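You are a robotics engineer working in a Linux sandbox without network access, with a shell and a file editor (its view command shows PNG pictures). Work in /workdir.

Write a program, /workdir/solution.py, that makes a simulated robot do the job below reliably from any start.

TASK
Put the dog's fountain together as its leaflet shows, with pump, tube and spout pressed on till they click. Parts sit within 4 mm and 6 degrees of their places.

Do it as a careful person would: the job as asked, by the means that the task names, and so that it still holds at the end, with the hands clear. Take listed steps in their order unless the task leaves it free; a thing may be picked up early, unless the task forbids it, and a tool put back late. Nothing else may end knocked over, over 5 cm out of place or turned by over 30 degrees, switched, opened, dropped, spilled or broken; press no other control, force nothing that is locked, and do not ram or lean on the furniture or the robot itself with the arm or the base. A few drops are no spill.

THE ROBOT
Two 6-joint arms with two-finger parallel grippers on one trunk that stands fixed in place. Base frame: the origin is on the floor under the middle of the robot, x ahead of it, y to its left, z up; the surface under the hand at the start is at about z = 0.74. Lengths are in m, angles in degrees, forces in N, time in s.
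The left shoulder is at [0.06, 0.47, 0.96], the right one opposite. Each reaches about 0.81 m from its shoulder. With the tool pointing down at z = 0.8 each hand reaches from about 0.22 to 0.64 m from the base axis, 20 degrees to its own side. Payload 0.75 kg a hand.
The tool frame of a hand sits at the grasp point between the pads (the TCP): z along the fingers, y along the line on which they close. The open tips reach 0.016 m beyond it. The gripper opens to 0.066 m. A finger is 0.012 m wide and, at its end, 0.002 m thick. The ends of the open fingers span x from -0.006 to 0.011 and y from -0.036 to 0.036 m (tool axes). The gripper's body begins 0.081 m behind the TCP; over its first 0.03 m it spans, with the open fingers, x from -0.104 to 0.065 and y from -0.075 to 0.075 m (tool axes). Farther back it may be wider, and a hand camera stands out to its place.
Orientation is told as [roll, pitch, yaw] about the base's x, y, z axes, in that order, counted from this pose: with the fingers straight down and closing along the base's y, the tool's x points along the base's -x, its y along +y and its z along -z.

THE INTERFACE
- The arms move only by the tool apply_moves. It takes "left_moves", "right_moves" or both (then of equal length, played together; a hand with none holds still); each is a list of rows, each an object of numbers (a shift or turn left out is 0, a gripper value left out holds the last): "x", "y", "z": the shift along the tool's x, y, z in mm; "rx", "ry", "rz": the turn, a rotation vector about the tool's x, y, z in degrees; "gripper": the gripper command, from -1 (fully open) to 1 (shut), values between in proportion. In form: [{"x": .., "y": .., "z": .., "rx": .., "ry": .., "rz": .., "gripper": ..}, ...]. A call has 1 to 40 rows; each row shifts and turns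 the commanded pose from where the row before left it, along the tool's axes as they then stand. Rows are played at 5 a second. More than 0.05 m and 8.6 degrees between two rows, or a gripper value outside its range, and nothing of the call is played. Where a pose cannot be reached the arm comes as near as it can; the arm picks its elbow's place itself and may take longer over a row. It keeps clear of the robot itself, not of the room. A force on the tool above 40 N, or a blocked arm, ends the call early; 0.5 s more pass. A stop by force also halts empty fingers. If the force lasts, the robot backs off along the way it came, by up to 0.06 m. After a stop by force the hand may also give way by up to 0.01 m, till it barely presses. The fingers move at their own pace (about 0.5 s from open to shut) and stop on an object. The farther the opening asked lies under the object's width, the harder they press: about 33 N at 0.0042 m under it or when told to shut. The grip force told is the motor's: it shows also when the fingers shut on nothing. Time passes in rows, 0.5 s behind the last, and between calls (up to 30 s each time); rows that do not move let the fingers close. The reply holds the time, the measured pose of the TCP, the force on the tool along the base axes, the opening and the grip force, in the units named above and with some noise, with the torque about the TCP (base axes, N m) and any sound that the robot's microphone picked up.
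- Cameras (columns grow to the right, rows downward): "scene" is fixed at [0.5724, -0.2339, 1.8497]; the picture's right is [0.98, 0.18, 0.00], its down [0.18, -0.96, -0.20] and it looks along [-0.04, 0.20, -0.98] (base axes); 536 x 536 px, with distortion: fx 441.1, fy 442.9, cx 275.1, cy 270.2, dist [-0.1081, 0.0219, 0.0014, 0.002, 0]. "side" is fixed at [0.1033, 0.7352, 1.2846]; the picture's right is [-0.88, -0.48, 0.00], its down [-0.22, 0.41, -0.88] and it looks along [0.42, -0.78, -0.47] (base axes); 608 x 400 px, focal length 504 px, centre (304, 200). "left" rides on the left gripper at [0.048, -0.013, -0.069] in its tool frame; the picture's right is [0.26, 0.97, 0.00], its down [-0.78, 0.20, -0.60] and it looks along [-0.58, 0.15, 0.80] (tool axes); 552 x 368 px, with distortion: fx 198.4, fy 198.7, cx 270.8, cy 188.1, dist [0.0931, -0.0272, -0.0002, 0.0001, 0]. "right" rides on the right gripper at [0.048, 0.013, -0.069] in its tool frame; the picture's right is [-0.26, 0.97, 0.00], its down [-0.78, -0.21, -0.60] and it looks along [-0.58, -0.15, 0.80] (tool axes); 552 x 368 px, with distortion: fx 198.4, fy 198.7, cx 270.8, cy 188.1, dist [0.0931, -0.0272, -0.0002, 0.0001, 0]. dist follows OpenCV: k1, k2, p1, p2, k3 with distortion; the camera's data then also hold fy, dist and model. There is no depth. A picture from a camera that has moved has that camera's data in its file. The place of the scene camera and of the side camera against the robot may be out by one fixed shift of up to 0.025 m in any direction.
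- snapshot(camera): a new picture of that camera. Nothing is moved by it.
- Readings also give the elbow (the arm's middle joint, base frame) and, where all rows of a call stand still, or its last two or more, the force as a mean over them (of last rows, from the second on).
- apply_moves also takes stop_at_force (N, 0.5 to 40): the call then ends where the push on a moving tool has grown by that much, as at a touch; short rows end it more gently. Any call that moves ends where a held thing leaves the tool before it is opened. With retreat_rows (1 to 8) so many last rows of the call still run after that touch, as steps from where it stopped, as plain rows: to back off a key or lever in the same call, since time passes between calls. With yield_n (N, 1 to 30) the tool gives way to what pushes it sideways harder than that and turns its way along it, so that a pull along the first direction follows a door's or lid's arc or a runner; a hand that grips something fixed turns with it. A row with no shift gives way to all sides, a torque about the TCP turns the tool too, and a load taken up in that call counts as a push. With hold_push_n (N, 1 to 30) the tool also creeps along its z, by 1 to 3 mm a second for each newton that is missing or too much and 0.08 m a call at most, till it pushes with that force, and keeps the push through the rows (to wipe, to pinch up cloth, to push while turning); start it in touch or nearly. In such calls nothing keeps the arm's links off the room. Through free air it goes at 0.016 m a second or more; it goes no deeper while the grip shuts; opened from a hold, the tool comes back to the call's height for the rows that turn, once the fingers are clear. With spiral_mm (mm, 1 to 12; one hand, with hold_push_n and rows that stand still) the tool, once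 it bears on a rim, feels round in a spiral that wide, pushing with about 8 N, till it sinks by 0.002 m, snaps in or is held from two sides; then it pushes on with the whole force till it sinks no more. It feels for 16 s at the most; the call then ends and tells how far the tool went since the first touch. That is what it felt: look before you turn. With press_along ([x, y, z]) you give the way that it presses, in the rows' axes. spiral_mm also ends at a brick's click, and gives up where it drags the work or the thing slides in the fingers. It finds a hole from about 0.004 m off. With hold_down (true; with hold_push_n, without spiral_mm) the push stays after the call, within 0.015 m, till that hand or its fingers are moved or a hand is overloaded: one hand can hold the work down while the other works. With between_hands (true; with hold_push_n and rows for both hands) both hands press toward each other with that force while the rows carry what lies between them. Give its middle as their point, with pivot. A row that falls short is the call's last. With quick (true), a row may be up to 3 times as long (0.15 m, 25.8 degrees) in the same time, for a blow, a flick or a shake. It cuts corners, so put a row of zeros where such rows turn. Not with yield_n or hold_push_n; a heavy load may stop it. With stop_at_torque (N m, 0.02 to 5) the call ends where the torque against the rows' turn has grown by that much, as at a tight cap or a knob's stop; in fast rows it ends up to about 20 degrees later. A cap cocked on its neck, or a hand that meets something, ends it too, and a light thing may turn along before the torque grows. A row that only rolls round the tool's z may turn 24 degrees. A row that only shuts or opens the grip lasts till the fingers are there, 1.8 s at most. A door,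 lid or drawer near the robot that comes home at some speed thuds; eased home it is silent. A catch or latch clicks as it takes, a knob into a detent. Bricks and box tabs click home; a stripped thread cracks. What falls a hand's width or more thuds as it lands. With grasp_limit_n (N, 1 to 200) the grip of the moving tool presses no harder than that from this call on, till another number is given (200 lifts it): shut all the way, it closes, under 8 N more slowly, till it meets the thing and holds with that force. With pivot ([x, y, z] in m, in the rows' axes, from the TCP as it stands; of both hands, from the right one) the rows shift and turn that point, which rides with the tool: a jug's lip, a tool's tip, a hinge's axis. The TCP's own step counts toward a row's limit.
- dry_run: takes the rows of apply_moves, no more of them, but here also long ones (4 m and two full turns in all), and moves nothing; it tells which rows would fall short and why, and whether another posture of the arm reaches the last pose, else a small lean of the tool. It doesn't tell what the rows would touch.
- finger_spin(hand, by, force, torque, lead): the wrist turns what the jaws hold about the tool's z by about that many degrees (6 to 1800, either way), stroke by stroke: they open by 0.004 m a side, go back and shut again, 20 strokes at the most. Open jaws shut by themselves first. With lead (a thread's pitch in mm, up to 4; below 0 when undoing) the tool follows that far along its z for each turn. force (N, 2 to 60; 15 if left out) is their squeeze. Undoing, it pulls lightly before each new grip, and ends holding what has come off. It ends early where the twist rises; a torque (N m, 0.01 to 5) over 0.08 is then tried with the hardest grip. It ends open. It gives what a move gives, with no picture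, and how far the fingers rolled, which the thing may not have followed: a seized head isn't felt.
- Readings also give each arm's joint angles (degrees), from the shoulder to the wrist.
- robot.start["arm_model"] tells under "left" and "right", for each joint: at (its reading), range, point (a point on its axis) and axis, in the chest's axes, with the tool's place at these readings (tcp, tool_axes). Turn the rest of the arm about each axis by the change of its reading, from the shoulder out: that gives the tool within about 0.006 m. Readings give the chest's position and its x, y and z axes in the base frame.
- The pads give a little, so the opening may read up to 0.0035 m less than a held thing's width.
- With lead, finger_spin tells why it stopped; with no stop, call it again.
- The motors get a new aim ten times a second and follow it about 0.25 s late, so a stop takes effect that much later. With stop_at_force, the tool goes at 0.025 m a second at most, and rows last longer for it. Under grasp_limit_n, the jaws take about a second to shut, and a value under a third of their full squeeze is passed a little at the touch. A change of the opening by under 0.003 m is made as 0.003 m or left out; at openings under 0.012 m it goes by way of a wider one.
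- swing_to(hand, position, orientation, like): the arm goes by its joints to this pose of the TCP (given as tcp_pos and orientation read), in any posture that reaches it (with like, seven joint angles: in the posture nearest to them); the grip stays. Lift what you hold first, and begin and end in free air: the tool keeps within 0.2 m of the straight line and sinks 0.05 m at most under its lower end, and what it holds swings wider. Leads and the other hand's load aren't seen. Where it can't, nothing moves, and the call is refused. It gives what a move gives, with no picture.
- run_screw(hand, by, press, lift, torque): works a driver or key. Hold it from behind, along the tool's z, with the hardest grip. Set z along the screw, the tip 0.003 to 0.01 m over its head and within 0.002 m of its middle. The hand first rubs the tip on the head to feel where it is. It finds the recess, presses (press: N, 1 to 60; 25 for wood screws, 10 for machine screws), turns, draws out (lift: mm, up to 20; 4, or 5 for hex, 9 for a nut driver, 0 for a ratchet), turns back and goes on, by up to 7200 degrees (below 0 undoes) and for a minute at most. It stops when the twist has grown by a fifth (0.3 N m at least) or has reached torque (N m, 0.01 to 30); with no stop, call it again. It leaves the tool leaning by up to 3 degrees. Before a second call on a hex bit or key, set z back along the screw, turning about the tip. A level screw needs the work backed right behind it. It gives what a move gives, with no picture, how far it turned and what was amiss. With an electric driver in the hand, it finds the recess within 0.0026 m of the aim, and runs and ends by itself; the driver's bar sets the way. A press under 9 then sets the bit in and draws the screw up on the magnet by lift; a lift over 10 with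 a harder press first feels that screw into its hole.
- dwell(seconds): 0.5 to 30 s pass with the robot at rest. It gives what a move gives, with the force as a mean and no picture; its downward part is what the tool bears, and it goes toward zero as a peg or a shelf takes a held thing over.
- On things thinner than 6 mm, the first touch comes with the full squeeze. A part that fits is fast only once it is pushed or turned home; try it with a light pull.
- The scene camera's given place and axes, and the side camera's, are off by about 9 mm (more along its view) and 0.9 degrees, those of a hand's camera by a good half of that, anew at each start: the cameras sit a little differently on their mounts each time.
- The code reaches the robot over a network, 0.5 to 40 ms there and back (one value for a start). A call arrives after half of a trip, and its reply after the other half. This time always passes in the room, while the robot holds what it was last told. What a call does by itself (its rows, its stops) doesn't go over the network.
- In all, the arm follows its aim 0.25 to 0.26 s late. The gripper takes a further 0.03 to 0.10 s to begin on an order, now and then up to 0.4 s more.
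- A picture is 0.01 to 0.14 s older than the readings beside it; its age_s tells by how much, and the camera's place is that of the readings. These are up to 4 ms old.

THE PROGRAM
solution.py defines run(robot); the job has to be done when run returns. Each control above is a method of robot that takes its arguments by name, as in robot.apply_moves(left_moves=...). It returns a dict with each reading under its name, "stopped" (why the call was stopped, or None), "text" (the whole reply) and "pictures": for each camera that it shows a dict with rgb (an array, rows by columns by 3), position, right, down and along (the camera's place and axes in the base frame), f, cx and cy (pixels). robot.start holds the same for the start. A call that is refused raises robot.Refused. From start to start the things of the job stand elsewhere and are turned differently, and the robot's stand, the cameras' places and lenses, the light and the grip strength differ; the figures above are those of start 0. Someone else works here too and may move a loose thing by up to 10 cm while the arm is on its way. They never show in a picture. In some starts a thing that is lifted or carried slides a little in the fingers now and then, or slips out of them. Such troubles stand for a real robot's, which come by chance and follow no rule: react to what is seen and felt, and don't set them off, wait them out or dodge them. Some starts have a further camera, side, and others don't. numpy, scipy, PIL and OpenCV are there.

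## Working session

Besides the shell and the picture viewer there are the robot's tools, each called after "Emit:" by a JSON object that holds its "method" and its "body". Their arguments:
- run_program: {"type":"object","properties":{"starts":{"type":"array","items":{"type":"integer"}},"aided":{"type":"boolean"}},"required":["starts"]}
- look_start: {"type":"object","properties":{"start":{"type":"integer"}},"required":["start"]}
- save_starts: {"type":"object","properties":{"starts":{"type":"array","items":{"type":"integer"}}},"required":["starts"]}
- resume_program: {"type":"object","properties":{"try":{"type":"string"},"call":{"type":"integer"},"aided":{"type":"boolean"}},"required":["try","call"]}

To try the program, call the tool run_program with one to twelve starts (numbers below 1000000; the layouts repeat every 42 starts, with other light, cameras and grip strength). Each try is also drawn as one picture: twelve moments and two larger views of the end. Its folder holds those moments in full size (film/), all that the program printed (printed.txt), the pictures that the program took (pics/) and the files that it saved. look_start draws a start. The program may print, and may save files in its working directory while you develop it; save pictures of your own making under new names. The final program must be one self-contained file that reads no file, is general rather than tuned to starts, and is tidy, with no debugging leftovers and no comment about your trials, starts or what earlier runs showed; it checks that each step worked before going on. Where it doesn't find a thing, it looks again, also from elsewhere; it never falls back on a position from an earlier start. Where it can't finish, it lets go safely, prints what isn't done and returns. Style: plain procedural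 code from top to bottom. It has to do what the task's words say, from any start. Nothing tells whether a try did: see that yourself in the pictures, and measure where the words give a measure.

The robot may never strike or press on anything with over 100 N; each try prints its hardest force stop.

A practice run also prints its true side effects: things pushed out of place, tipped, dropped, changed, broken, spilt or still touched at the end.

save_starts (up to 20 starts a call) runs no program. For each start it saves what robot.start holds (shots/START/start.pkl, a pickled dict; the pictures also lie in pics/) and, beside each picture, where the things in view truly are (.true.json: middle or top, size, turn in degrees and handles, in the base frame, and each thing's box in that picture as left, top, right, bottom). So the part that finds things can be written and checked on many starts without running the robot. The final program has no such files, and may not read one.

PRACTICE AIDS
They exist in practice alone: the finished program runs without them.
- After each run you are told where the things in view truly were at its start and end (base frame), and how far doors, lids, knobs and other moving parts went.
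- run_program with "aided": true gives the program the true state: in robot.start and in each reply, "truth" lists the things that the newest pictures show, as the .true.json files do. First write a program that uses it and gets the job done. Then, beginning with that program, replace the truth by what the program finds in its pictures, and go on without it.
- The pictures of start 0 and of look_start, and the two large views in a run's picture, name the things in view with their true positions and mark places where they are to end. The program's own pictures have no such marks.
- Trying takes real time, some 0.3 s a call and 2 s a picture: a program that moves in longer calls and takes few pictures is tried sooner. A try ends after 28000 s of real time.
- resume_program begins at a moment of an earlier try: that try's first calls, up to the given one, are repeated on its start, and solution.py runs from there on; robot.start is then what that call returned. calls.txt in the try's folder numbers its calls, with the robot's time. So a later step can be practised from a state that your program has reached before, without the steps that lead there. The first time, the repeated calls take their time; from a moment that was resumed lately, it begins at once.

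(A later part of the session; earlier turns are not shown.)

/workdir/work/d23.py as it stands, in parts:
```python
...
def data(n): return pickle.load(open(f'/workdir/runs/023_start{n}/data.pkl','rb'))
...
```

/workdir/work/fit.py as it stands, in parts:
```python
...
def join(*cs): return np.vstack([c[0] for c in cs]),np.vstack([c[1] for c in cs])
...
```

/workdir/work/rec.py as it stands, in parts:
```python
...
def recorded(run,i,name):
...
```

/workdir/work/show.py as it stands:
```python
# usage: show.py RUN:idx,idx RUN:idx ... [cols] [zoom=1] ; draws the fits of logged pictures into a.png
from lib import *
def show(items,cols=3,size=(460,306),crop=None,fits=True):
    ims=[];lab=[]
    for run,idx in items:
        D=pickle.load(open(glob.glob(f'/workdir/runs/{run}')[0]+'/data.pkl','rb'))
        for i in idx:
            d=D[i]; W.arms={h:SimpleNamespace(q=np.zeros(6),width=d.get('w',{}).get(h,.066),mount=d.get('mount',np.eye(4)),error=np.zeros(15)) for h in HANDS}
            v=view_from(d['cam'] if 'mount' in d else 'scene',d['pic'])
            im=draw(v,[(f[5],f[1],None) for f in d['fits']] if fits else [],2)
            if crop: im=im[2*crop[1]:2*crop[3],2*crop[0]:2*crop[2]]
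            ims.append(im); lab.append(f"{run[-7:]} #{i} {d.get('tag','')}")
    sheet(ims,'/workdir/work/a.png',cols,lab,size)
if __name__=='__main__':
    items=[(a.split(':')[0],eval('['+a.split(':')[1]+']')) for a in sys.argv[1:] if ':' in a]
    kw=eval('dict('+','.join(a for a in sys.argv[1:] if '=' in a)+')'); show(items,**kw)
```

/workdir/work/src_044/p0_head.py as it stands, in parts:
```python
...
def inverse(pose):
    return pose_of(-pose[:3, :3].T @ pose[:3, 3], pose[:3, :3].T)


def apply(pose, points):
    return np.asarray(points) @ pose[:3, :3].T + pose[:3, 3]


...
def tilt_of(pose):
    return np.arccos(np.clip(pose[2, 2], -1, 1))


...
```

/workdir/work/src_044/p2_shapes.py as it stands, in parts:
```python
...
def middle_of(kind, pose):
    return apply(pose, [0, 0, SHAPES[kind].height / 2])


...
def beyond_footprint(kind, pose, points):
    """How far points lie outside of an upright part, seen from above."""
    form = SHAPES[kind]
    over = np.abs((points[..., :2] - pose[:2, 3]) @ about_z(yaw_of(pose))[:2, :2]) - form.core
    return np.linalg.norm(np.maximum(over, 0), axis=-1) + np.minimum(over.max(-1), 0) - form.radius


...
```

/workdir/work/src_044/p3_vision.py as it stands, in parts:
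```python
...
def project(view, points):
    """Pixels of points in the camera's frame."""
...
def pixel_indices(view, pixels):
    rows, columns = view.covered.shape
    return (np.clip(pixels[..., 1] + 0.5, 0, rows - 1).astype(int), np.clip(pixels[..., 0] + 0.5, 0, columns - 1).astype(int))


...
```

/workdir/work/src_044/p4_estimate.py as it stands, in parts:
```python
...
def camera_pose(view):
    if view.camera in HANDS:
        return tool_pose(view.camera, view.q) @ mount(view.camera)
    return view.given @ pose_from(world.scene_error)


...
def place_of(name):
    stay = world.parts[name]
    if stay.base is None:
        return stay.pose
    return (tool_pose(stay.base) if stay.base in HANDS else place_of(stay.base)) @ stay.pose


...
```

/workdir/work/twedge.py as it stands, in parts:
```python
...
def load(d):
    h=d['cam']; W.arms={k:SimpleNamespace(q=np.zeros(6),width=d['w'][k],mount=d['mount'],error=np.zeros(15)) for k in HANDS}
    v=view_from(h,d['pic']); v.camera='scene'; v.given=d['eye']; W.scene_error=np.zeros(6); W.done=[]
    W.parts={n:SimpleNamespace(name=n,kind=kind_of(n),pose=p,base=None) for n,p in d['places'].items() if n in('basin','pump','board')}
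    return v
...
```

View /workdir/work/a.png

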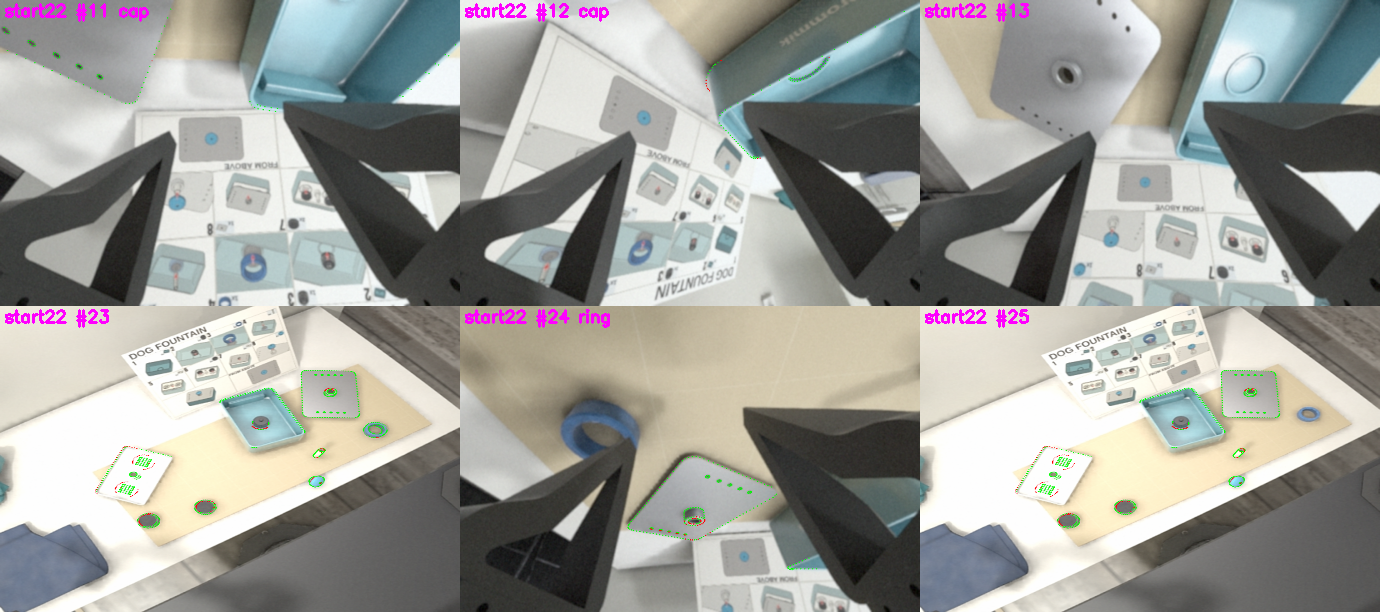

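```bash
cd /workdir/work; rm hook.py; cp -r src src_046
```

```text
(no output)
```

Emit:
{"method": "run_program", "body": {"starts": [42,43,44,45,46,48,49,51,52,54], "aided": true}}

```text
start 42: the program ran to its end; ended at 589 s after 495 calls; force stops 0; side effects: none; picture: runs/046_start42/film.png
truly, at the start (base frame, m): fountain basin middle [0.563, -0.058, 0.787], turned -107.0 degrees; foam ring middle [0.33, -0.198, 0.761], turned 147.0 degrees; filter tray middle [0.608, 0.203, 0.762], turned 133.0 degrees; carbon filter middle [0.443, 0.308, 0.757], turned -114.0 degrees; carbon filter middle [0.383, 0.138, 0.757], turned -155.0 degrees; drinking plate middle [0.609, -0.341, 0.762], turned -114.0 degrees; water pump middle [0.388, 0.044, 0.77], turned -92.0 degrees; riser tube middle [0.381, -0.131, 0.788], turned -92.0 degrees; spout cap middle [0.435, -0.269, 0.763], turned 14.0 degrees; beige work board middle [0.484, -0.05, 0.749], turned -92.0 degrees
truly, at the end (base frame, m): fountain basin middle [0.389, 0.023, 0.787], turned -50.0 degrees; foam ring middle [0.389, 0.022, 0.772], turned -165.0 degrees; filter tray middle [0.391, 0.024, 0.808], turned 130.0 degrees; carbon filter middle [0.354, 0.067, 0.807], turned -131.0 degrees; carbon filter middle [0.427, -0.018, 0.807], turned 176.0 degrees; drinking plate middle [0.388, 0.023, 0.83], turned -51.0 degrees; water pump middle [0.389, 0.023, 0.776], turned -26.0 degrees; riser tube middle [0.389, 0.023, 0.824], turned -21.0 degrees; spout cap middle [0.389, 0.023, 0.864], turned 44.0 degrees; folded blue shorts middle [0.462, 0.645, 0.764], turned -89.0 degrees; folded grey shorts middle [0.454, 0.642, 0.748], turned -91.0 degrees
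Trouble: the right arm stopped in row 6 (right hand): the held thing left the tool; the commanded pose is now the measured one.
The fountain is put together.

start 43: the program ran to its end; ended at 582 s after 501 calls; force stops 0; side effects: none; picture: runs/046_start43/film.png
truly, at the start (base frame, m): fountain basin middle [0.551, 0.023, 0.787], turned -94.0 degrees; foam ring middle [0.535, -0.191, 0.761], turned 159.0 degrees; filter tray middle [0.555, 0.233, 0.762], turned -13.0 degrees; carbon filter middle [0.394, 0.32, 0.757], turned -143.0 degrees; carbon filter middle [0.393, 0.208, 0.757], turned 16.0 degrees; drinking plate middle [0.579, -0.374, 0.762], turned -62.0 degrees; water pump middle [0.376, 0.106, 0.77], turned -132.0 degrees; riser tube middle [0.38, -0.108, 0.788], turned -91.0 degrees; spout cap middle [0.357, -0.296, 0.763], turned 141.0 degrees; beige work board middle [0.481, -0.024, 0.749], turned -91.0 degrees
truly, at the end (base frame, m): fountain basin middle [0.373, 0.035, 0.787], turned -58.0 degrees; foam ring middle [0.374, 0.035, 0.772], turned 165.0 degrees; filter tray middle [0.373, 0.035, 0.808], turned -58.0 degrees; carbon filter middle [0.344, 0.082, 0.807], turned 138.0 degrees; carbon filter middle [0.403, -0.013, 0.807], turned -10.0 degrees; drinking plate middle [0.373, 0.036, 0.83], turned -59.0 degrees; water pump middle [0.373, 0.035, 0.776], turned -141.0 degrees; riser tube middle [0.373, 0.035, 0.824], turned -69.0 degrees; spout cap middle [0.373, 0.035, 0.864], turned 173.0 degrees; folded blue shorts middle [0.462, 0.745, 0.764], turned -89.0 degrees; folded grey shorts middle [0.454, 0.742, 0.748], turned -91.0 degrees
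The fountain is put together.

start 44: the program ran to its end; ended at 655 s after 581 calls; force stops 0; side effects: none; picture: runs/046_start44/film.png
truly, at the start (base frame, m): fountain basin middle [0.637, -0.204, 0.787], turned 109.0 degrees; foam ring middle [0.373, -0.387, 0.761], turned 24.0 degrees; filter tray middle [0.642, 0.172, 0.762], turned 29.0 degrees; carbon filter middle [0.545, 0.002, 0.757], turned -64.0 degrees; carbon filter middle [0.464, 0.141, 0.757], turned 141.0 degrees; drinking plate middle [0.611, -0.484, 0.762], turned 99.0 degrees; water pump middle [0.427, -0.033, 0.77], turned 149.0 degrees; riser tube middle [0.428, -0.231, 0.788], turned -95.0 degrees; spout cap middle [0.367, -0.21, 0.763], turned -107.0 degrees; beige work board middle [0.534, -0.155, 0.749], turned -95.0 degrees
truly, at the end (base frame, m): fountain basin middle [0.426, -0.063, 0.787], turned 136.0 degrees; foam ring middle [0.427, -0.062, 0.772], turned 60.0 degrees; filter tray middle [0.427, -0.063, 0.808], turned -44.0 degrees; carbon filter middle [0.468, -0.102, 0.807], turned -48.0 degrees; carbon filter middle [0.387, -0.025, 0.807], turned 107.0 degrees; drinking plate middle [0.426, -0.062, 0.83], turned 136.0 degrees; water pump middle [0.426, -0.063, 0.776], turned 146.0 degrees; riser tube middle [0.426, -0.063, 0.824], turned -59.0 degrees; spout cap middle [0.426, -0.063, 0.864], turned -100.0 degrees; folded blue shorts middle [0.512, 0.595, 0.764], turned -89.0 degrees; folded grey shorts middle [0.504, 0.592, 0.748], turned -91.0 degrees
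Trouble: the tray does not sit right.
The fountain is put together.

start 45: the program ran to its end; ended at 658 s after 564 calls; force stops 0; side effects: none; picture: runs/046_start45/film.png
truly, at the start (base frame, m): fountain basin middle [0.471, 0.09, 0.787], turned -176.0 degrees; foam ring middle [0.358, -0.219, 0.761], turned 164.0 degrees; filter tray middle [0.586, 0.273, 0.762], turned -175.0 degrees; carbon filter middle [0.413, 0.405, 0.757], turned -120.0 degrees; carbon filter middle [0.336, 0.241, 0.757], turned -88.0 degrees; drinking plate middle [0.566, -0.172, 0.762], turned 143.0 degrees; water pump middle [0.502, 0.396, 0.77], turned -150.0 degrees; riser tube middle [0.368, -0.012, 0.788], turned -89.0 degrees; spout cap middle [0.313, -0.097, 0.763], turned 52.0 degrees; beige work board middle [0.466, 0.075, 0.749], turned -89.0 degrees
truly, at the end (base frame, m): fountain basin middle [0.34, 0.097, 0.787], turned -174.0 degrees; foam ring middle [0.341, 0.098, 0.772], turned -103.0 degrees; filter tray middle [0.341, 0.097, 0.808], turned -175.0 degrees; carbon filter middle [0.398, 0.102, 0.807], turned -154.0 degrees; carbon filter middle [0.286, 0.091, 0.807], turned -92.0 degrees; drinking plate middle [0.341, 0.097, 0.83], turned -174.0 degrees; water pump middle [0.34, 0.097, 0.776], turned -174.0 degrees; riser tube middle [0.34, 0.097, 0.824], turned -23.0 degrees; spout cap middle [0.34, 0.097, 0.864], turned 69.0 degrees; folded blue shorts middle [0.462, 0.745, 0.764], turned -89.0 degrees; folded grey shorts middle [0.454, 0.742, 0.748], turned -91.0 degrees
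Trouble: the ring is not where it was.
The fountain is put together.

start 46: the program ran to its end; ended at 666 s after 580 calls; force stops 0; side effects: none; picture: runs/046_start46/film.png
truly, at the start (base frame, m): fountain basin middle [0.558, -0.011, 0.787], turned 78.0 degrees; foam ring middle [0.342, -0.01, 0.761], turned -55.0 degrees; filter tray middle [0.596, 0.278, 0.762], turned 163.0 degrees; carbon filter middle [0.443, 0.321, 0.757], turned 97.0 degrees; carbon filter middle [0.379, 0.129, 0.757], turned -6.0 degrees; drinking plate middle [0.558, -0.3, 0.762], turned -117.0 degrees; water pump middle [0.464, 0.151, 0.77], turned -68.0 degrees; riser tube middle [0.37, -0.095, 0.788], turned -93.0 degrees; spout cap middle [0.315, -0.195, 0.763], turned 55.0 degrees; beige work board middle [0.474, -0.014, 0.749], turned -93.0 degrees
truly, at the end (base frame, m): fountain basin middle [0.453, -0.028, 0.787], turned 91.0 degrees; foam ring middle [0.452, -0.029, 0.772], turned -64.0 degrees; filter tray middle [0.452, -0.029, 0.808], turned 91.0 degrees; carbon filter middle [0.451, 0.028, 0.807], turned 92.0 degrees; carbon filter middle [0.453, -0.085, 0.807], turned 78.0 degrees; drinking plate middle [0.452, -0.029, 0.83], turned -88.0 degrees; water pump middle [0.453, -0.028, 0.776], turned -38.0 degrees; riser tube middle [0.453, -0.028, 0.824], turned -66.0 degrees; spout cap middle [0.453, -0.028, 0.864], turned 58.0 degrees; folded blue shorts middle [0.462, 0.745, 0.764], turned -89.0 degrees; folded grey shorts middle [0.454, 0.742, 0.748], turned -91.0 degrees
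The fountain is put together.

start 48: the program ran to its end; ended at 765 s after 702 calls; force stops 0; side effects: none; picture: runs/046_start48/film.png
truly, at the start (base frame, m): fountain basin middle [0.603, -0.22, 0.787], turned -171.0 degrees; foam ring middle [0.406, -0.562, 0.761], turned 131.0 degrees; filter tray middle [0.567, 0.004, 0.762], turned -153.0 degrees; carbon filter middle [0.36, 0.054, 0.757], turned -53.0 degrees; carbon filter middle [0.336, -0.057, 0.757], turned -44.0 degrees; drinking plate middle [0.571, -0.529, 0.762], turned 108.0 degrees; water pump middle [0.34, -0.176, 0.77], turned 115.0 degrees; riser tube middle [0.369, -0.364, 0.788], turned -89.0 degrees; spout cap middle [0.326, -0.306, 0.763], turned 180.0 degrees; beige work board middle [0.469, -0.278, 0.749], turned -89.0 degrees; dog fountain leaflet middle [0.845, -0.3, 0.873], turned -88.0 degrees
truly, at the end (base frame, m): fountain basin middle [0.603, -0.22, 0.787], turned -171.0 degrees; foam ring middle [0.604, -0.22, 0.772], turned 153.0 degrees; filter tray middle [0.605, -0.221, 0.808], turned -172.0 degrees; carbon filter middle [0.55, -0.23, 0.807], turned -54.0 degrees; carbon filter middle [0.66, -0.213, 0.807], turned -75.0 degrees; drinking plate middle [0.604, -0.219, 0.83], turned -171.0 degrees; water pump middle [0.603, -0.22, 0.776], turned 85.0 degrees; riser tube middle [0.603, -0.22, 0.824], turned -82.0 degrees; spout cap middle [0.603, -0.22, 0.864], turned 150.0 degrees; folded blue shorts middle [0.462, 0.445, 0.764], turned -89.0 degrees; folded grey shorts middle [0.454, 0.442, 0.748], turned -91.0 degrees; beige work board middle [0.469, -0.278, 0.749], turned -89.0 degrees
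Trouble: the tray does not sit right.
Trouble: the tray is not where it was.
Trouble: the tray is not where it was.
Trouble: the tray is not where it was.
Trouble: the tray is not where it was.
Trouble: the tray is not where it was.
Trouble: the tray is not where it was.
Trouble: the tray is not where it was.
Trouble: the tray is not where it was.
The fountain is put together.

start 49: the program ran to its end; ended at 695 s after 440 calls; force stops 0; side effects: none; picture: runs/046_start49/film.png
truly, at the start (base frame, m): fountain basin middle [0.513, -0.177, 0.787], turned 84.0 degrees; foam ring middle [0.321, -0.015, 0.76], turned -96.0 degrees; filter tray middle [0.583, 0.215, 0.762], turned -94.0 degrees; carbon filter middle [0.414, 0.271, 0.757], turned -28.0 degrees; carbon filter middle [0.417, 0.034, 0.757], turned -36.0 degrees; drinking plate middle [0.525, -0.451, 0.762], turned 89.0 degrees; water pump middle [0.38, 0.112, 0.77], turned 21.0 degrees; riser tube middle [0.376, -0.22, 0.788], turned -94.0 degrees; spout cap middle [0.369, -0.115, 0.763], turned -98.0 degrees; beige work board middle [0.482, -0.142, 0.749], turned -94.0 degrees
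truly, at the end (base frame, m): fountain basin middle [0.513, -0.177, 0.787], turned 84.0 degrees; foam ring middle [0.512, -0.176, 0.772], turned -105.0 degrees; filter tray middle [0.575, 0.215, 0.762], turned -89.0 degrees; carbon filter middle [0.414, 0.271, 0.757], turned -28.0 degrees; carbon filter middle [0.417, 0.034, 0.757], turned -36.0 degrees; drinking plate middle [0.525, -0.451, 0.762], turned 89.0 degrees; water pump middle [0.513, -0.177, 0.776], turned 45.0 degrees; riser tube middle [0.376, -0.22, 0.788], turned -94.0 degrees; spout cap middle [0.369, -0.115, 0.763], turned -98.0 degrees; folded blue shorts middle [0.462, 0.645, 0.764], turned -89.0 degrees; folded grey shorts middle [0.454, 0.642, 0.748], turned -91.0 degrees
truly, parts that move: laundry light switch turns from -7 (shut) to 7 (open) degrees: 7 at the start, 7 to 7 on the way, 7 at the end
Trouble: the fingers do not get down round the tube.
Trouble: the fingers do not get down round the tube.
Trouble: the tube is not where it was.
Trouble: the fingers do not get down round the tube.
Trouble: the fingers do not get down round the tube.
Trouble: the fingers do not get down round the tube.
Trouble: the fingers do not get down round the tube.
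Trouble: the fingers do not get down round the tube.
Trouble: the fingers do not get down round the tube.
Trouble: the fingers do not get down round the tube.
Not fitted: tube, tray, first filter, second filter, plate, cap.

start 51: the program ran to its end; ended at 550 s after 460 calls; force stops 0; side effects: none; picture: runs/046_start51/film.png
truly, at the start (base frame, m): fountain basin middle [0.586, -0.07, 0.787], turned -146.0 degrees; foam ring middle [0.363, -0.106, 0.761], turned 3.0 degrees; filter tray middle [0.576, 0.202, 0.762], turned 151.0 degrees; carbon filter middle [0.367, 0.301, 0.757], turned -40.0 degrees; carbon filter middle [0.375, 0.092, 0.757], turned 176.0 degrees; drinking plate middle [0.537, -0.286, 0.762], turned -178.0 degrees; water pump middle [0.385, 0.024, 0.77], turned -70.0 degrees; riser tube middle [0.369, -0.162, 0.788], turned -89.0 degrees; spout cap middle [0.346, -0.214, 0.763], turned 76.0 degrees; beige work board middle [0.468, -0.076, 0.749], turned -89.0 degrees
truly, at the end (base frame, m): fountain basin middle [0.408, -0.013, 0.787], turned -170.0 degrees; foam ring middle [0.409, -0.012, 0.772], turned 83.0 degrees; filter tray middle [0.409, -0.014, 0.808], turned -170.0 degrees; carbon filter middle [0.464, -0.006, 0.807], turned -20.0 degrees; carbon filter middle [0.355, -0.025, 0.807], turned -144.0 degrees; drinking plate middle [0.409, -0.012, 0.83], turned -170.0 degrees; water pump middle [0.408, -0.013, 0.776], turned -71.0 degrees; riser tube middle [0.408, -0.013, 0.824], turned -89.0 degrees; spout cap middle [0.408, -0.013, 0.864], turned 96.0 degrees; folded blue shorts middle [0.462, 0.645, 0.764], turned -89.0 degrees; folded grey shorts middle [0.454, 0.642, 0.748], turned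 -91.0 degrees
The fountain is put together.

start 52: the program ran to its end; ended at 748 s after 620 calls; force stops 0; side effects: none; picture: runs/046_start52/film.png
truly, at the start (base frame, m): fountain basin middle [0.524, -0.013, 0.787], turned -9.0 degrees; foam ring middle [0.336, -0.025, 0.761], turned 73.0 degrees; filter tray middle [0.511, 0.251, 0.762], turned 142.0 degrees; carbon filter middle [0.289, 0.338, 0.757], turned -35.0 degrees; carbon filter middle [0.33, 0.241, 0.757], turned -96.0 degrees; drinking plate middle [0.552, -0.308, 0.762], turned 60.0 degrees; water pump middle [0.304, 0.151, 0.77], turned 107.0 degrees; riser tube middle [0.321, -0.125, 0.788], turned -90.0 degrees; spout cap middle [0.383, -0.304, 0.763], turned -16.0 degrees; beige work board middle [0.421, -0.04, 0.749], turned -90.0 degrees
truly, at the end (base frame, m): fountain basin middle [0.355, 0.027, 0.787], turned -20.0 degrees; foam ring middle [0.356, 0.027, 0.772], turned 126.0 degrees; filter tray middle [0.356, 0.026, 0.808], turned 160.0 degrees; carbon filter middle [0.304, 0.044, 0.807], turned -68.0 degrees; carbon filter middle [0.409, 0.006, 0.807], turned -48.0 degrees; drinking plate middle [0.356, 0.028, 0.83], turned 159.0 degrees; water pump middle [0.355, 0.027, 0.776], turned 113.0 degrees; riser tube middle [0.355, 0.027, 0.824], turned -62.0 degrees; spout cap middle [0.355, 0.027, 0.864], turned 23.0 degrees; folded blue shorts middle [0.412, 0.695, 0.764], turned -89.0 degrees; folded grey shorts middle [0.404, 0.692, 0.748], turned -91.0 degrees
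Trouble: the left arm stopped in row 12 (left hand): the held thing left the tool; the commanded pose is now the measured one.
Trouble: the left arm stopped in row 1 (left hand): the held thing left the tool; the commanded pose is now the measured one.
Trouble: the right arm stopped in row 6 (right hand): the held thing left the tool; the commanded pose is now the measured one.
The fountain is put together.

start 54: the program ran to its end; ended at 603 s after 527 calls; force stops 0; side effects: none; picture: runs/046_start54/film.png
truly, at the start (base frame, m): fountain basin middle [0.594, -0.04, 0.787], turned -165.0 degrees; foam ring middle [0.389, -0.013, 0.761], turned -88.0 degrees; filter tray middle [0.598, 0.243, 0.762], turned -44.0 degrees; carbon filter middle [0.413, 0.331, 0.757], turned -12.0 degrees; carbon filter middle [0.365, 0.171, 0.757], turned -125.0 degrees; drinking plate middle [0.61, -0.272, 0.762], turned 75.0 degrees; water pump middle [0.35, 0.089, 0.77], turned 74.0 degrees; riser tube middle [0.393, -0.098, 0.788], turned -88.0 degrees; spout cap middle [0.422, -0.229, 0.763], turned -70.0 degrees; beige work board middle [0.489, -0.009, 0.749], turned -88.0 degrees
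truly, at the end (base frame, m): fountain basin middle [0.41, -0.001, 0.787], turned 165.0 degrees; foam ring middle [0.41, -0.002, 0.772], turned -49.0 degrees; filter tray middle [0.411, -0.001, 0.808], turned -15.0 degrees; carbon filter middle [0.357, 0.014, 0.807], turned -38.0 degrees; carbon filter middle [0.466, -0.016, 0.807], turned -120.0 degrees; drinking plate middle [0.411, 0.0, 0.83], turned 165.0 degrees; water pump middle [0.41, -0.001, 0.776], turned 89.0 degrees; riser tube middle [0.41, -0.001, 0.824], turned -50.0 degrees; spout cap middle [0.41, -0.001, 0.864], turned -43.0 degrees; folded blue shorts middle [0.462, 0.695, 0.764], turned -89.0 degrees; folded grey shorts middle [0.454, 0.692, 0.748], turned -91.0 degrees
The fountain is put together.
```

```bash
cd /workdir/work; grep -n "advance tube" -A45 ../runs/046_start49/log.txt | head -75 | cut -c1-170
```

```text
58: 183 advance tube t=298 cpu=34
59- 190   look #43 l MISSING  tr fi tube:0.62/12/1[-0.7 -1.2  0.2]
60- 193   look #44 l MISSING  tr ba fi pl ri tube:0.56/28/1[-0.6  0.2 -1.2] pu
61- 196   look #45 l ok  tr fi se tube:0.69/32/3[ 0.9  1.1 -0.3]
62- 196   pick_up left tube lean -50 at [662.3 160.6 755.4]
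63- 201     look #46 l ok  tr tube:0.66/45/5[-1.   0.6  1.8]
64- 209     look #47 l ok  tr tube:0.51/25/2[-1.2  0.2  0.8] pl
65- 213     sink [ 4.4  3.  17. ] F[-8.7  2.6  9.7]
66- 213 >> Trouble: the fingers do not get down round the tube.
67- 213 regroup [25.6, 65.9]
68: 216 advance tube t=351 cpu=37
69- 222   look #49 l MISSING  tr fi tube:0.66/14/0[-0.2 -0.3 -0.1]
70- 225   look #50 l MISSING  tr ba fi pl ri tube:0.48/24/1[-0.7 -0.1 -0.1] pu
71- 228   look #51 l ok  tr fi se tube:0.64/27/1[0.9 0.3 0.4]
72- 228   pick_up left tube lean 50 at [661.7 160.3 755.4]
73- 233     look #52 l MISSING  tr
74- 237     look #53 l MISSING  tr tube:0.49/37/13[  0.4 -25.8  -1.7]
75- 243     sink [ 4.2  1.3 15.8] F[-12.9   3.6  11. ]
76- 243 >> Trouble: the fingers do not get down round the tube.
77- 243 regroup [25.8, 65.9]
78: 246 advance tube t=396 cpu=41
79- 252   look #55 l MISSING  tr fi tube:0.65/13/1[-0.6 -0.5 -0.2]
80- 255   look #56 l MISSING  tr ba fi pl ri tube:0.46/24/1[-0.4  0.2 -0.6] pu
81- 258   look #57 l ok  tr fi se tube:0.58/24/2[1.1 0.1 0.4]
82- 258   pick_up left tube lean 50 at [661.9 160.3 755.2]
83- 263     look #58 l ok  tr tube:0.72/28/13[-0.   0.4  0.5]
84- 263 >> Trouble: the tube is not where it was.
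85- 263 regroup [26.0, 65.9]
86: 266 advance tube t=433 cpu=45
87- 272   look #60 l ok  tr fi tube:0.59/27/5[-1.4  0.4  1.4]
88- 272   pick_up left tube lean -50 at [664.4 187.2 757.1]
89- 277     look #61 l ok  tr tube:0.50/24/2[-1.  -0.3  0.4]
90- 284     look #62 l ok  tr tube:0.50/24/4[-1.  -0.1 -0.2]
91- 288     sink [ 4.3  1.  16.9] F[-11.4   3.4  11.9]
92- 288 >> Trouble: the fingers do not get down round the tube.
93- 288 regroup [25.6, 65.9]
94: 291 advance tube t=470 cpu=49
95- 297   look #64 l MISSING  tray:0.84/195/35 fi tube:0.49/12/0[-0.4 -0.9 -0. ]
96- 300   look #65 l MISSING  tray:0.92/337/37 ba fi pl tube:0.45/24/1[-0.8 -0.1 -0. ] pu
97- 303   look #66 l MISSING  tray:0.89/273/36 tube:0.45/22/1[0.9 0.7 0.1]
98- 307   look #67 l ok  tray:0.93/323/44 ba fi se tube:0.53/28/2[ 0.2  0.4 -0.5] ca
99- 307   pick_up left tube lean 55 at [665.5 196.7 757.8]
100- 312     look #68 l ok  tr tube:0.55/36/6[ 1.  -1.1 -1.8]
101- 315     look #69 l ok  tr tube:0.55/35/4[ 1.  -1.4 -3.8]
102- 319     sink [ 4.2 -0.1 16.5] F[-1.8  1.1 11.4]
103- 319 >> Trouble: the fingers do not get down round the tube.
104- 319 regroup [25.8, 65.9]
105: 322 advance tube t=529 cpu=54
106- 325   pick_up left tube lean 55 at [667.2 194.9 756.1]
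107- 330     look #71 l ok  tray:0.82/111/32 tube:0.48/39/2[ 0.4  0.8 -0.7]
108- 335     look #72 l ok  tray:0.78/71/26 tube:0.51/42/2[ 0.4  0.1 -1.1]
109- 339     sink [ 4.7 -0.9 10.5] F[-10.3   0.5   9.7]
110- 339 >> Trouble: the fingers do not get down round the tube.
111- 339 regroup [25.5, 65.9]
112: 342 advance tube t=555 cpu=58
113- 345   find tray scene 0.79 [580.9 214.8 750. ] t0 T[578. 216. 762.] t0
114- 348   look #74 l ok  tray:0.90/320/1[ 0.4 -0.2 -1. ] tu T[578. 216. 762.] t0
115- 351   look #75 l ok  tr fi tube:0.51/24/6[-1.3  0.6 -0.6]
116- 351   pick_up left tube lean -55 at [667.7 195.3 753.4]
117- 356     look #76 l MISSING  tr
118- 359     look #77 l ok  tr tube:0.56/31/5[-1.2 -0.6  0.3] pl
119- 365     sink [ 5.7  0.5 13. ] F[-7.8  1.3  8.2]
120- 365 >> Trouble: the fingers do not get down round the tube.
121- 365 regroup [25.5, 65.9]
122: 368 advance tube t=594 cpu=64
123- 371   pick_up left tube lean 45 at [667.9 194.5 751.4]
124- 376     look #79 l ok  tr tube:0.52/38/5[0.1 2.2 1.9]
125- 379     look #80 l ok  tr tube:0.51/39/4[0.4 2.1 0.5]
126- 386     sink [7.4 4.3 7.8] F[-7.5  0.8  8.5]
127- 386 >> Trouble: the fingers do not get down round the tube.
128- 386 regroup [25.3, 65.9]
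129: 389 advance tube t=623 cpu=67
130- 392   pick_up left tube lean -50 at [668.1 194.7 751.2]
131- 397     look #82 l ok  tr tube:0.46/27/3[-0.9 -0.   1.2]
132- 400     look #83 l ok  tube:0.51/28/4[-0.7  2.7  1.7] pl
```

```bash
cd /workdir/work; grep -n "insert right tray\|insert left tray" -A42 ../runs/046_start48/log.txt | head -60 | cut -c1-190; echo; grep -n "insert right tray\|insert left tray" -A22 ../runs/046_start44/log.txt | head -26 | cut -c1-190
```

```text
65: 235   insert right tray d=0.601
66- 240     look #39 r ok  tray:0.68/114/0[-0.1 -0.1  0. ] | in[ 0.1  0.2 17.7] t0.9 T[0.6 4. ] z113 t1 y-1
67- 243     settle True [0.1 0.4 0.8] yaw -0.1 ang 1.1 T[-1.1 -0.8] z115 t1 y-1
68- 248     settle True [-0.2 -0.8 -0.6] yaw -0.1 ang 0.5 T[-1.   0.2] z78 t1 y-1
69- 252     sink [ 0.5 -0.4  0.3] F[-14.8  -6.6   9.6]
70- 257     look #40 r ok  tray:0.52/88/17[-0.7 -0.2  1. ] ba tu | off[-4.5  2.6 53.6] t7.0 T[-1.1 -0.8] z46 t0 y-1
71- 257 >> Trouble: the tray does not sit right.
72- 257 regroup [65.9, 47.4]
73- 260 advance tray t=298 cpu=17
74- 263   pick_up right tray lean 10 at [ 600.6 -218.1  803.8]
75- 268     look #42 r MISSING  tray:0.79/184/30[ 7.1 -1.  -8.7] ba tu T[-1.1 -0.8] z46 t0 y-1
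76- 268 >> Trouble: the tray is not where it was.
77- 268 regroup [65.9, 48.0]
78- 271 advance tray t=312 cpu=18
79- 277   look #44 r ok  tray:0.83/264/30[-0.3  1.1 -4.8] tray:0.62/197/2[ 0.2  0.1 -0.4] ba pl tu T[-1.1 -0.8] z46 t0 y-1
80- 277   pick_up right tray lean 10 at [ 607.9 -219.6  799.8]
81- 282     look #45 r MISSING  ba tu T[-1.1 -0.8] z46 t0 y-1
82- 282 >> Trouble: the tray is not where it was.
83- 282 regroup [65.9, 48.0]
84- 285 advance tray t=328 cpu=19
85- 291   look #47 r ok  tray:0.60/188/0[ 0.1 -0.  -0.1] ba pl tu T[-1.1 -0.8] z46 t0 y-1
86- 291   pick_up right tray lean 10 at [ 608.1 -219.7  799.7]
87- 296     look #48 r MISSING  ba tu T[-1.1 -0.8] z46 t0 y-1
88- 296 >> Trouble: the tray is not where it was.
89- 296 regroup [65.9, 48.0]
90- 299 advance tray t=344 cpu=20
91- 305   look #50 r ok  tray:0.61/188/0[ 0.1  0.  -0.2] ba pl tu T[-1.1 -0.8] z46 t0 y-1
92- 305   pick_up right tray lean 10 at [ 608.1 -219.7  799.6]
93- 310     look #51 r MISSING  ba tu T[-1.1 -0.8] z46 t0 y-1
94- 310 >> Trouble: the tray is not where it was.
95- 310 regroup [65.9, 48.0]
96- 313 advance tray t=360 cpu=21
97- 319   look #53 r ok  tray:0.61/185/0[-0.   0.1 -0. ] ba pl tu T[-1.1 -0.8] z46 t0 y-1
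98- 319   pick_up right tray lean 10 at [ 608.1 -219.6  799.6]
99- 324     look #54 r MISSING  ba tu T[-1.1 -0.8] z46 t0 y-1
100- 324 >> Trouble: the tray is not where it was.
101- 324 regroup [65.9, 48.0]
102- 327 advance tray t=376 cpu=22
103- 333   look #56 r ok  tray:0.61/185/0[-0.  -0.1  0.3] ba pl tu T[-1.1 -0.8] z46 t0 y-1
104- 333   pick_up right tray lean 10 at [ 608.1 -219.7  799.7]
105- 338     look #57 r MISSING  ba tu T[-1.1 -0.8] z46 t0 y-1
106- 338 >> Trouble: the tray is not where it was.
107- 338 regroup [65.9, 48.0]
--
128: 407   insert right tray d=0.601
129- 412     look #69 r ok  tray:0.78/167/0[ 0.1 -0.  -0. ] | in[-0.8 -0.1 16.5] t0.3 T[ 1.  -0.2] z121 t0 y0
130- 419     settle True [ 0.4  0.2 -1.3] yaw 0.0 ang 0.2 T[-1.   0.2] z116 t0 y0
131- 426     settle True [-0.3 -0.5  0.2] yaw 0.0 ang 0.2 T[0.2 1. ] z80 t0 y0
132- 432     sink [ 0.6  0.4 -0.6] F[-10.4  -5.2   3.2]
133- 437     look #70 r ok  tray:0.80/173/1[ 0.1  0.  -0.2] ba tu | off[ 0.9  1.  45.3] t0.7 T[-1.1 -0.8] z46 t0 y-1
134- 437 advance first filter t=490 cpu=27
135- 441   pick_up right first filter lean 10 at [362.5  53.1 750. ]
136- 446     look #72 r ok  firs:0.90/72/5[ 0.4  0.8 -1.8] T[360.  54. 757.] t0
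137- 450     look #73 r ok  firs:0.88/70/4[ 0.5  0.6 -2. ] T[360.  54. 757.] t0
138- 459     look #74 r ok  firs:0.81/54/4[ 1.   1.1 -1.8] | in[ 0.4  0.6 13.8] t1.5 T[363.  55. 903.] t1
139- 459   pick_up w=50.6
140- 459   insert right first filter d=0.601
141- 463     look #75 r ok  tray:0.79/92/1[ 0.4  0.1 -0.7] firs:0.77/51/3[ 0.8  0.9 -1.6] ba tu | in[ 0.4  0.5 14. ] t0.1 T[53.3 -2.4] z108 t0 | off[ 0.8  0.8 45.5] t0.2 T[-1.1 -0.8] z46 t0 
142- 466     look #76 r ok  tr ba firs:0.71/47/2[ 0.7  0.6 -1.2] tu | in[ 0.3  0.4 14.1] t0.6 T[55.4 -1.7] z62 t0
143- 468     settle True [0.4 0.1 0.1] yaw 0.2 ang 0.6 T[54.3 -2.5] z58 t0

75: 311   insert left tray d=0.645
76- 316     look #47 l ok  tray:0.75/134/0[0.  0.1 0.1] | in[-0.1 -0.  18.2] t0.7 T[ 2.1 -0.7] z116 t0 y0
77- 322     settle True [0.2 0.1 1.7] yaw -0.1 ang 0.8 T[ 0.7 -0.7] z118 t1 y0
78- 331     settle True [0.  0.1 0.4] yaw -0.1 ang 0.6 T[ 0.7 -0.7] z81 t0 y0
79- 337     sink [ 1.1 -1.7 -1. ] F[-0.5  0.   2.6]
80- 342     look #48 l ok  tray:0.49/105/12[-0.2  0.4  0.7] ba se tu | off[ 2.7  1.9 52.1] t7.8 T[-1.4  0. ] z46 t0 y0
81- 342 >> Trouble: the tray does not sit right.
82- 342 regroup [47.0, 35.0]
83- 345 advance tray t=396 cpu=22
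84- 348   pick_up right tray lean 5 at [419.  -62.9 802.2]
85- 353     look #50 r ok  tray:0.83/231/20[ 0.2  0.2 -1.3] ba tu fi T[-1.4  0. ] z46 t0 y0
86- 357     look #51 r ok  tray:0.79/190/1[-0.1  0.1 -0.4] ba tu fi T[-1.4  0. ] z46 t0 y0
87- 368     look #52 r ok  tray:0.78/148/1[-0.   0.3 -0.3] | in[ 0.2 -0.4 19. ] t1.1 T[-0.1 -4.2] z144 t1 y0
88- 368   pick_up w=29.1
89: 368   insert right tray d=0.544
90- 373     look #53 r ok  tray:0.78/147/0[-0.   0.2 -0.2] | in[ 0.2 -0.4 19.1] t0.7 T[2.1 0.7] z116 t1 y0
91- 382     settle True [0.3 0.3 0.8] yaw -0.2 ang 0.4 T[ 0.7 -0.7] z116 t1 y0
92- 388     settle True [-0.6 -0.8  0.3] yaw -0.1 ang 0.2 T[0. 0.] z79 t1 y0
93- 393     sink [0.6 0.5 0.8] F[-4.3 -4.7  6.9]
94- 398     look #54 r ok  tray:0.81/216/0[ 0.  0. -0.] ba tu fi | off[-0.2 -1.1 46.2] t0.3 T[-0.  -1.4] z46 t0 y0
95- 398 advance first filter t=449 cpu=24
96- 402   pick_up left first filter lean 10 at [460.5 141.6 750.9]
97- 407     look #56 l ok  firs:0.92/74/3[ 0.1 -0.7 -1.1] se T[464. 141. 757.] t0
98- 411     look #57 l ok  firs:0.90/72/1[ 0.4 -0.4 -0.9] se T[464. 141. 757.] t0
99- 421     look #58 l ok  firs:0.79/52/2[ 0.8 -0.4 -1.1] tr ba tu | in[ 0.5 -0.4 14.5] t1.1 T[468. 137. 904.] t1
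100- 421   pick_up w=50.4
```

```bash
cd /workdir/work; head -58 ../runs/046_start49/log.txt | cut -c1-170; python3 show.py 046_start49:0,9,10,11,12,13,14,15,16,17,18,19 cols=4
```

```text
   0 advance pump t=0 cpu=0
   9   look #1 l ok  tray:0.92/320/4[ 0.1 -0.1 -0.1] T[583. 215. 762.] t0
  12   look #2 l ok  tray:0.87/300/2[ 0.1  0.1 -0.4] fi T[583. 215. 762.] t0
  15   look #3 l ok  tray:0.90/326/1[0.  0.1 0.3] ba se pu T[583. 215. 762.] t0
  18   look #4 l ok  ba pl ca
  22   look #5 r ok  plat:0.90/203/1[-0.  -0.   0.1] ba T[ 525. -451.  762.] t0
  25   look #6 r ok  plat:0.80/140/3[-0.1  0.2 -1. ] ba tr T[ 525. -451.  762.] t0
  28   look #7 r ok  plat:0.79/174/2[ 0.3 -0.4 -0.6] T[ 525. -451.  762.] t0
  31   look #8 r ok  ba pl ca tr ri
  37   look #10 l ok  tr ba seco:0.86/69/0[-0.  -0.  -0.1] ri pu T[417.  34. 757.] t0
  40   look #11 l MISSING  tr ba tube:0.50/37/12[ 22.2 -22.5  -4.3]
  43   look #12 l MISSING  tr
  43   sweep tube
  46     find tube left 0.86 [654.  125.8 758. ] t90
  49   look #14 l MISSING  tr fi tube:0.69/14/12[ 4.6 -3.3 -1.4]
  52   look #15 l ok  tr ba pl tube:0.52/25/8[ 1.2 -1.5  0.6]
  58   look #17 l MISSING  tr fi tube:0.64/11/4[ 1.8 -2.   0.1]
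  61   look #18 l MISSING  tr ba pl tube:0.54/24/1[0.9 0.1 0.6]
  64   look #19 l MISSING  tr fi se pu tube:0.47/10/3[ 2.6  0.9 -0.6]
  68   look #20 l MISSING  tr se pu ri ca
  71   look #21 l MISSING  tr se tube:0.59/24/0[-0.5  0.3  0.6]
  71   sweep tube
  74     find tube left 0.68 [661.  159.8 758. ] t90
  77   look #23 l MISSING  tr fi tube:0.66/14/1[-0.7 -0.8  0.3]
  80   look #24 l MISSING  tr ba fi pl tube:0.53/27/1[-1.1 -1.3  0.6]
  83   look #25 l ok  tr fi se pu tube:0.61/27/2[ 0.8 -0.8 -1. ]
  83   pick_up right pump lean 25 at [382.5 111.8 750.1]
  89     look #26 r ok  se pump:0.69/56/1[ 0.3  0.  -0.4] tr fi T[380. 112. 770.] t0
  96     look #27 r ok  se pump:0.72/61/0[ 0.3  0.1 -0.4] tr fi T[380. 112. 770.] t0
 107     look #28 r ok  pump:0.91/62/0[ 0.4  0.4 -0.4] tr | in[-0.   0.  18.6] t1.4 T[382. 113. 878.] t1
 107   pick_up w=38.8
 107   insert right pump d=0.540
 111     look #29 r ok  basi:0.66/74/0[-0.  -0.1  0.2] pump:0.78/53/0[0.1 0.  0.1] ca tr ri tube:0.55/23/37 | in[-0.   0.  18.6] t0.5 T[-1.  -0.1] z62 t1 T[ 513. -177.  7
 114     look #30 r ok  ba pump:0.68/46/0[-0.  -0.2  0.3] | in[-0.   0.1 18.7] t0.1 T[-2.  -0.2] z18 t1
 116     settle True [-0.1 -0.3 -0.7] yaw 0.1 ang 0.6 T[0. 0.] z14 t1
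 118     sink [1.  0.9 1.1] F[-5.4 -3.9  7.7]
 121       ** heard: snap
 121     press_home True [ 0.8 -0.5 -0.3] F[-1.1  1.9 16.3] cmd 15
 124 advance ring t=221 cpu=29
 131   look #32 l MISSING  tr fi tube:0.63/14/1[-0.6 -0.6 -0.1]
 134   look #33 l ok  tr ba fi pl tube:0.51/27/1[-1.1 -0.7  0.6] pu
 134   pick_up right ring lean -5 at [326.9 -13.9 748.7]
 140     look #34 r ok  ring:0.81/71/0[-0.1 -0.1  0.1] ba se tr ca T[321. -15. 760.] t20
 143     look #35 r ok  ring:0.84/87/0[-0.2  0.   0.2] ba se tr ca T[321. -15. 760.] t20
 151     !! stopped in row 1 (right hand): the held thing left the tool; the comma w 0.0659 0.0505 t=263.6
 157     look #36 r ok  ring:0.66/64/21[-0.2  0.   0.5] ba tr se pl ca fi | in[ 2.3  0.4 22.4] t24.7 T[332.   1. 907.] t22
 157   pick_up w=50.3
 157   insert right ring d=0.540
 162     look #37 r ok  basi:0.73/47/0[ 0.1 -0.2 -0.3] ring:0.58/57/1[ 0.2  0.1 -0.2] pl pu | in[ 2.3  0.4 22.2] t0.2 T[-1.  -0.1] z68 t3 T[ 513. -177.  787.] t0
 165     look #38 r ok  ba ring:0.56/56/0[ 0.1  0.1 -0.1] pu | in[ 2.2  0.3 22.3] t0.3 T[-1.  -0.1] z42 t3
 168     settle True [ 0.3 -0.1  0.4] yaw 0.0 ang 0.4 T[1.  0.1] z40 t3
 169     settle True [-0.7 -0.5 -1.6] yaw -0.0 ang 0.6 T[0. 0.] z32 t2
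 170     jaws 54.3  T[0. 0.] z11 t0
 176     jaws 65.9  T[0.9 1.1] z11 t0
 179       look #39 r ok  ba pl pu
 181     look_for_wedge no T[0.9 1.1] z11 t0
 183     look #41 r ok  ba ring:0.77/39/0[-0.1 -0.2 -0.1] pl pu | off[ 0.3  0.5 10.7] t0.7 T[0.9 1.1] z11 t0
 183 advance tube t=298 cpu=34
```

View /workdir/work/a.png

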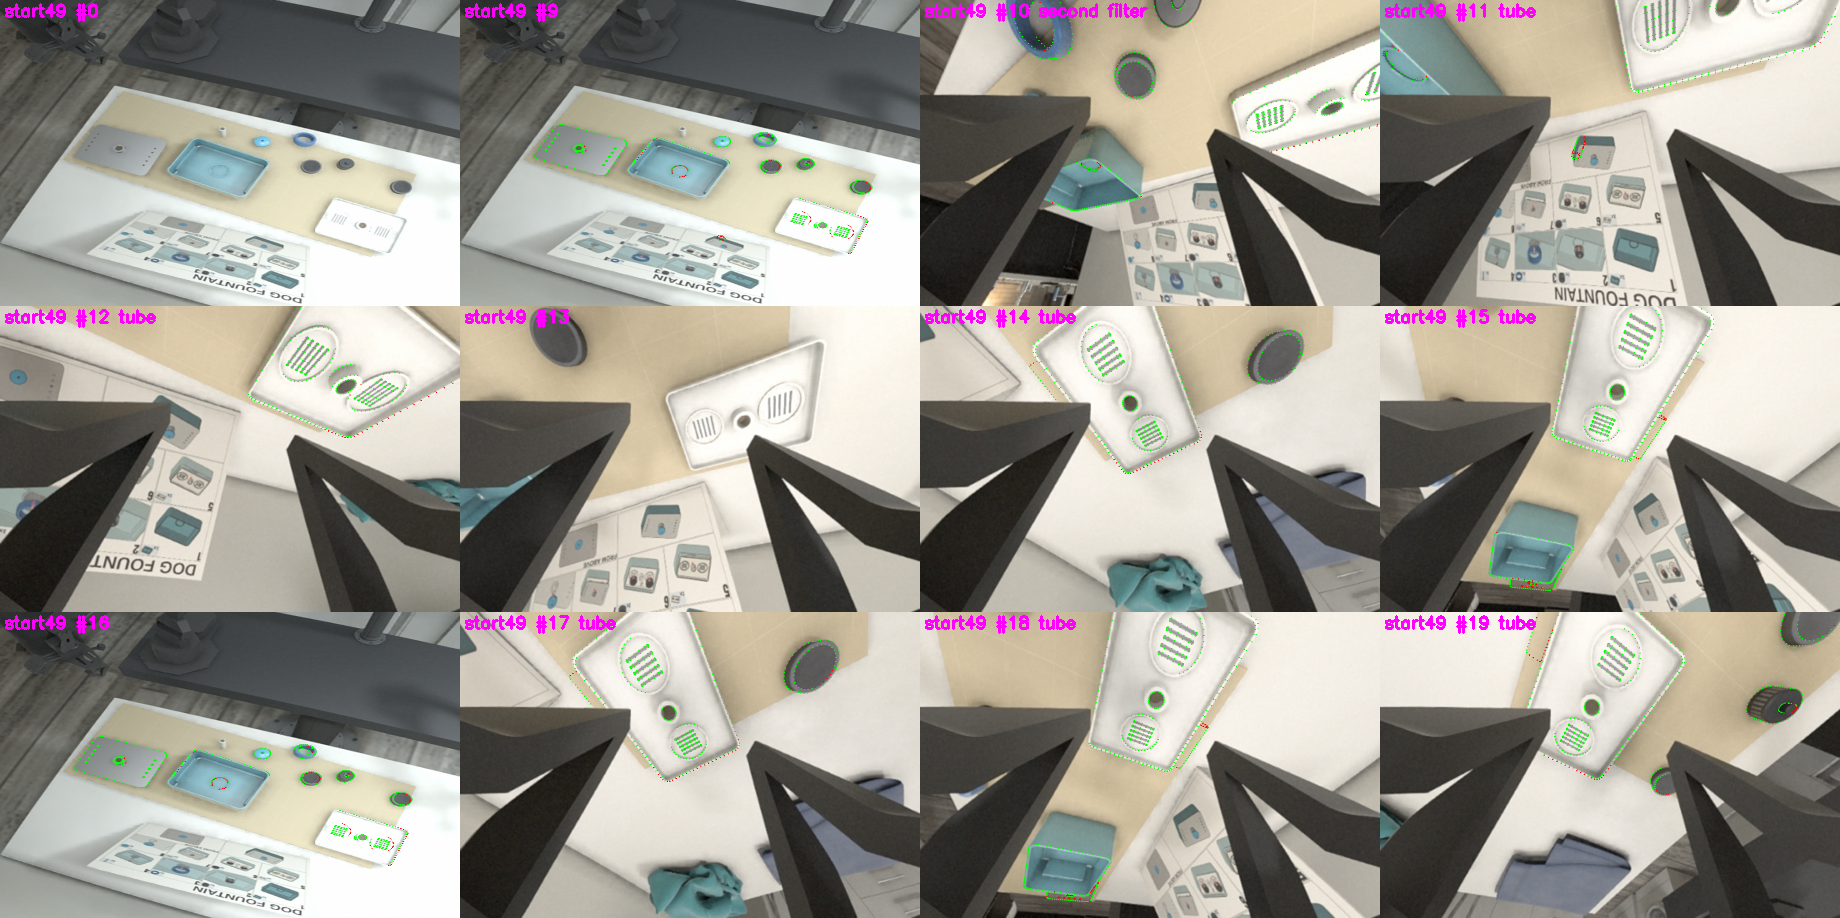

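```bash
cd /workdir/work; export OMP_NUM_THREADS=1 OPENBLAS_NUM_THREADS=1; cat > t.py <<'E'
from rec import *
def blue(rgb,v): r,g,b=np.median(rgb,axis=0)/v.white; return (b-r)/(b+r)*100,(r+g+b)/3*100
def board(v):
    pts=np.c_[GROUND[::5,::5].reshape(-1,2)]; pts=pts[beyond_footprint('board',place_of('board'),pts)<-.01]
    P=apply(inverse(camera_pose(v)),np.c_[pts,np.full(len(pts),.75)]); P=P[np.linalg.norm(P[:,:2],axis=1)<1.4*P[:,2]]
    w=pixel_indices(v,project(v,P)); return blue(v.rgb[w][~v.covered[w]],v)
for run in ['046_start49']+sorted(os.path.basename(p) for p in glob.glob('/workdir/runs/04[01]_*')):
    D=pickle.load(open(f'/workdir/runs/{run}/data.pkl','rb')); out=[]
    for i,d in enumerate(D):
        if d['cam']=='scene' or 'places' not in d or 'tube' not in d['places']: continue
        P=d['places']['tube']; fs=[f for f in d['fits'] if f[0]=='tube']
        if tilt_of(P)<60*DEG or not fs or P[2,3]>.8 or d['w'][d['cam']]<.02 or fs[-1][3]<15: continue
        v,T=recorded(run,i,'tube'); real=T and np.linalg.norm(np.array(T[0]['centre'])-middle_of('tube',P))<.025
        w=pixel_indices(v,project(v,apply(fs[-1][1],SHAPES['tube'].flesh)))
        if v.covered[w].all(): continue
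        b=blue(v.rgb[w][~v.covered[w]],v); B=board(v)
        out.append(f"{'R' if real else 'x'}{b[0]:.0f}/{B[0]:.0f}")
    print(run,' '.join(out[:22]))
E
python3 t.py
```

```text
Traceback (most recent call last):
  File "/workdir/work/t.py", line 16, in <module>
    b=blue(v.rgb[w][~v.covered[w]],v); B=board(v)
                                         ~~~~~^^^
  File "/workdir/work/t.py", line 4, in board
    pts=np.c_[GROUND[::5,::5].reshape(-1,2)]; pts=pts[beyond_footprint('board',place_of('board'),pts)<-.01]
                                                                               ~~~~~~~~^^^^^^^^^
  File "/workdir/work/src/p4_estimate.py", line 59, in place_of
    stay = world.parts[name]
           ~~~~~~~~~~~^^^^^^
KeyError: 'board'
```

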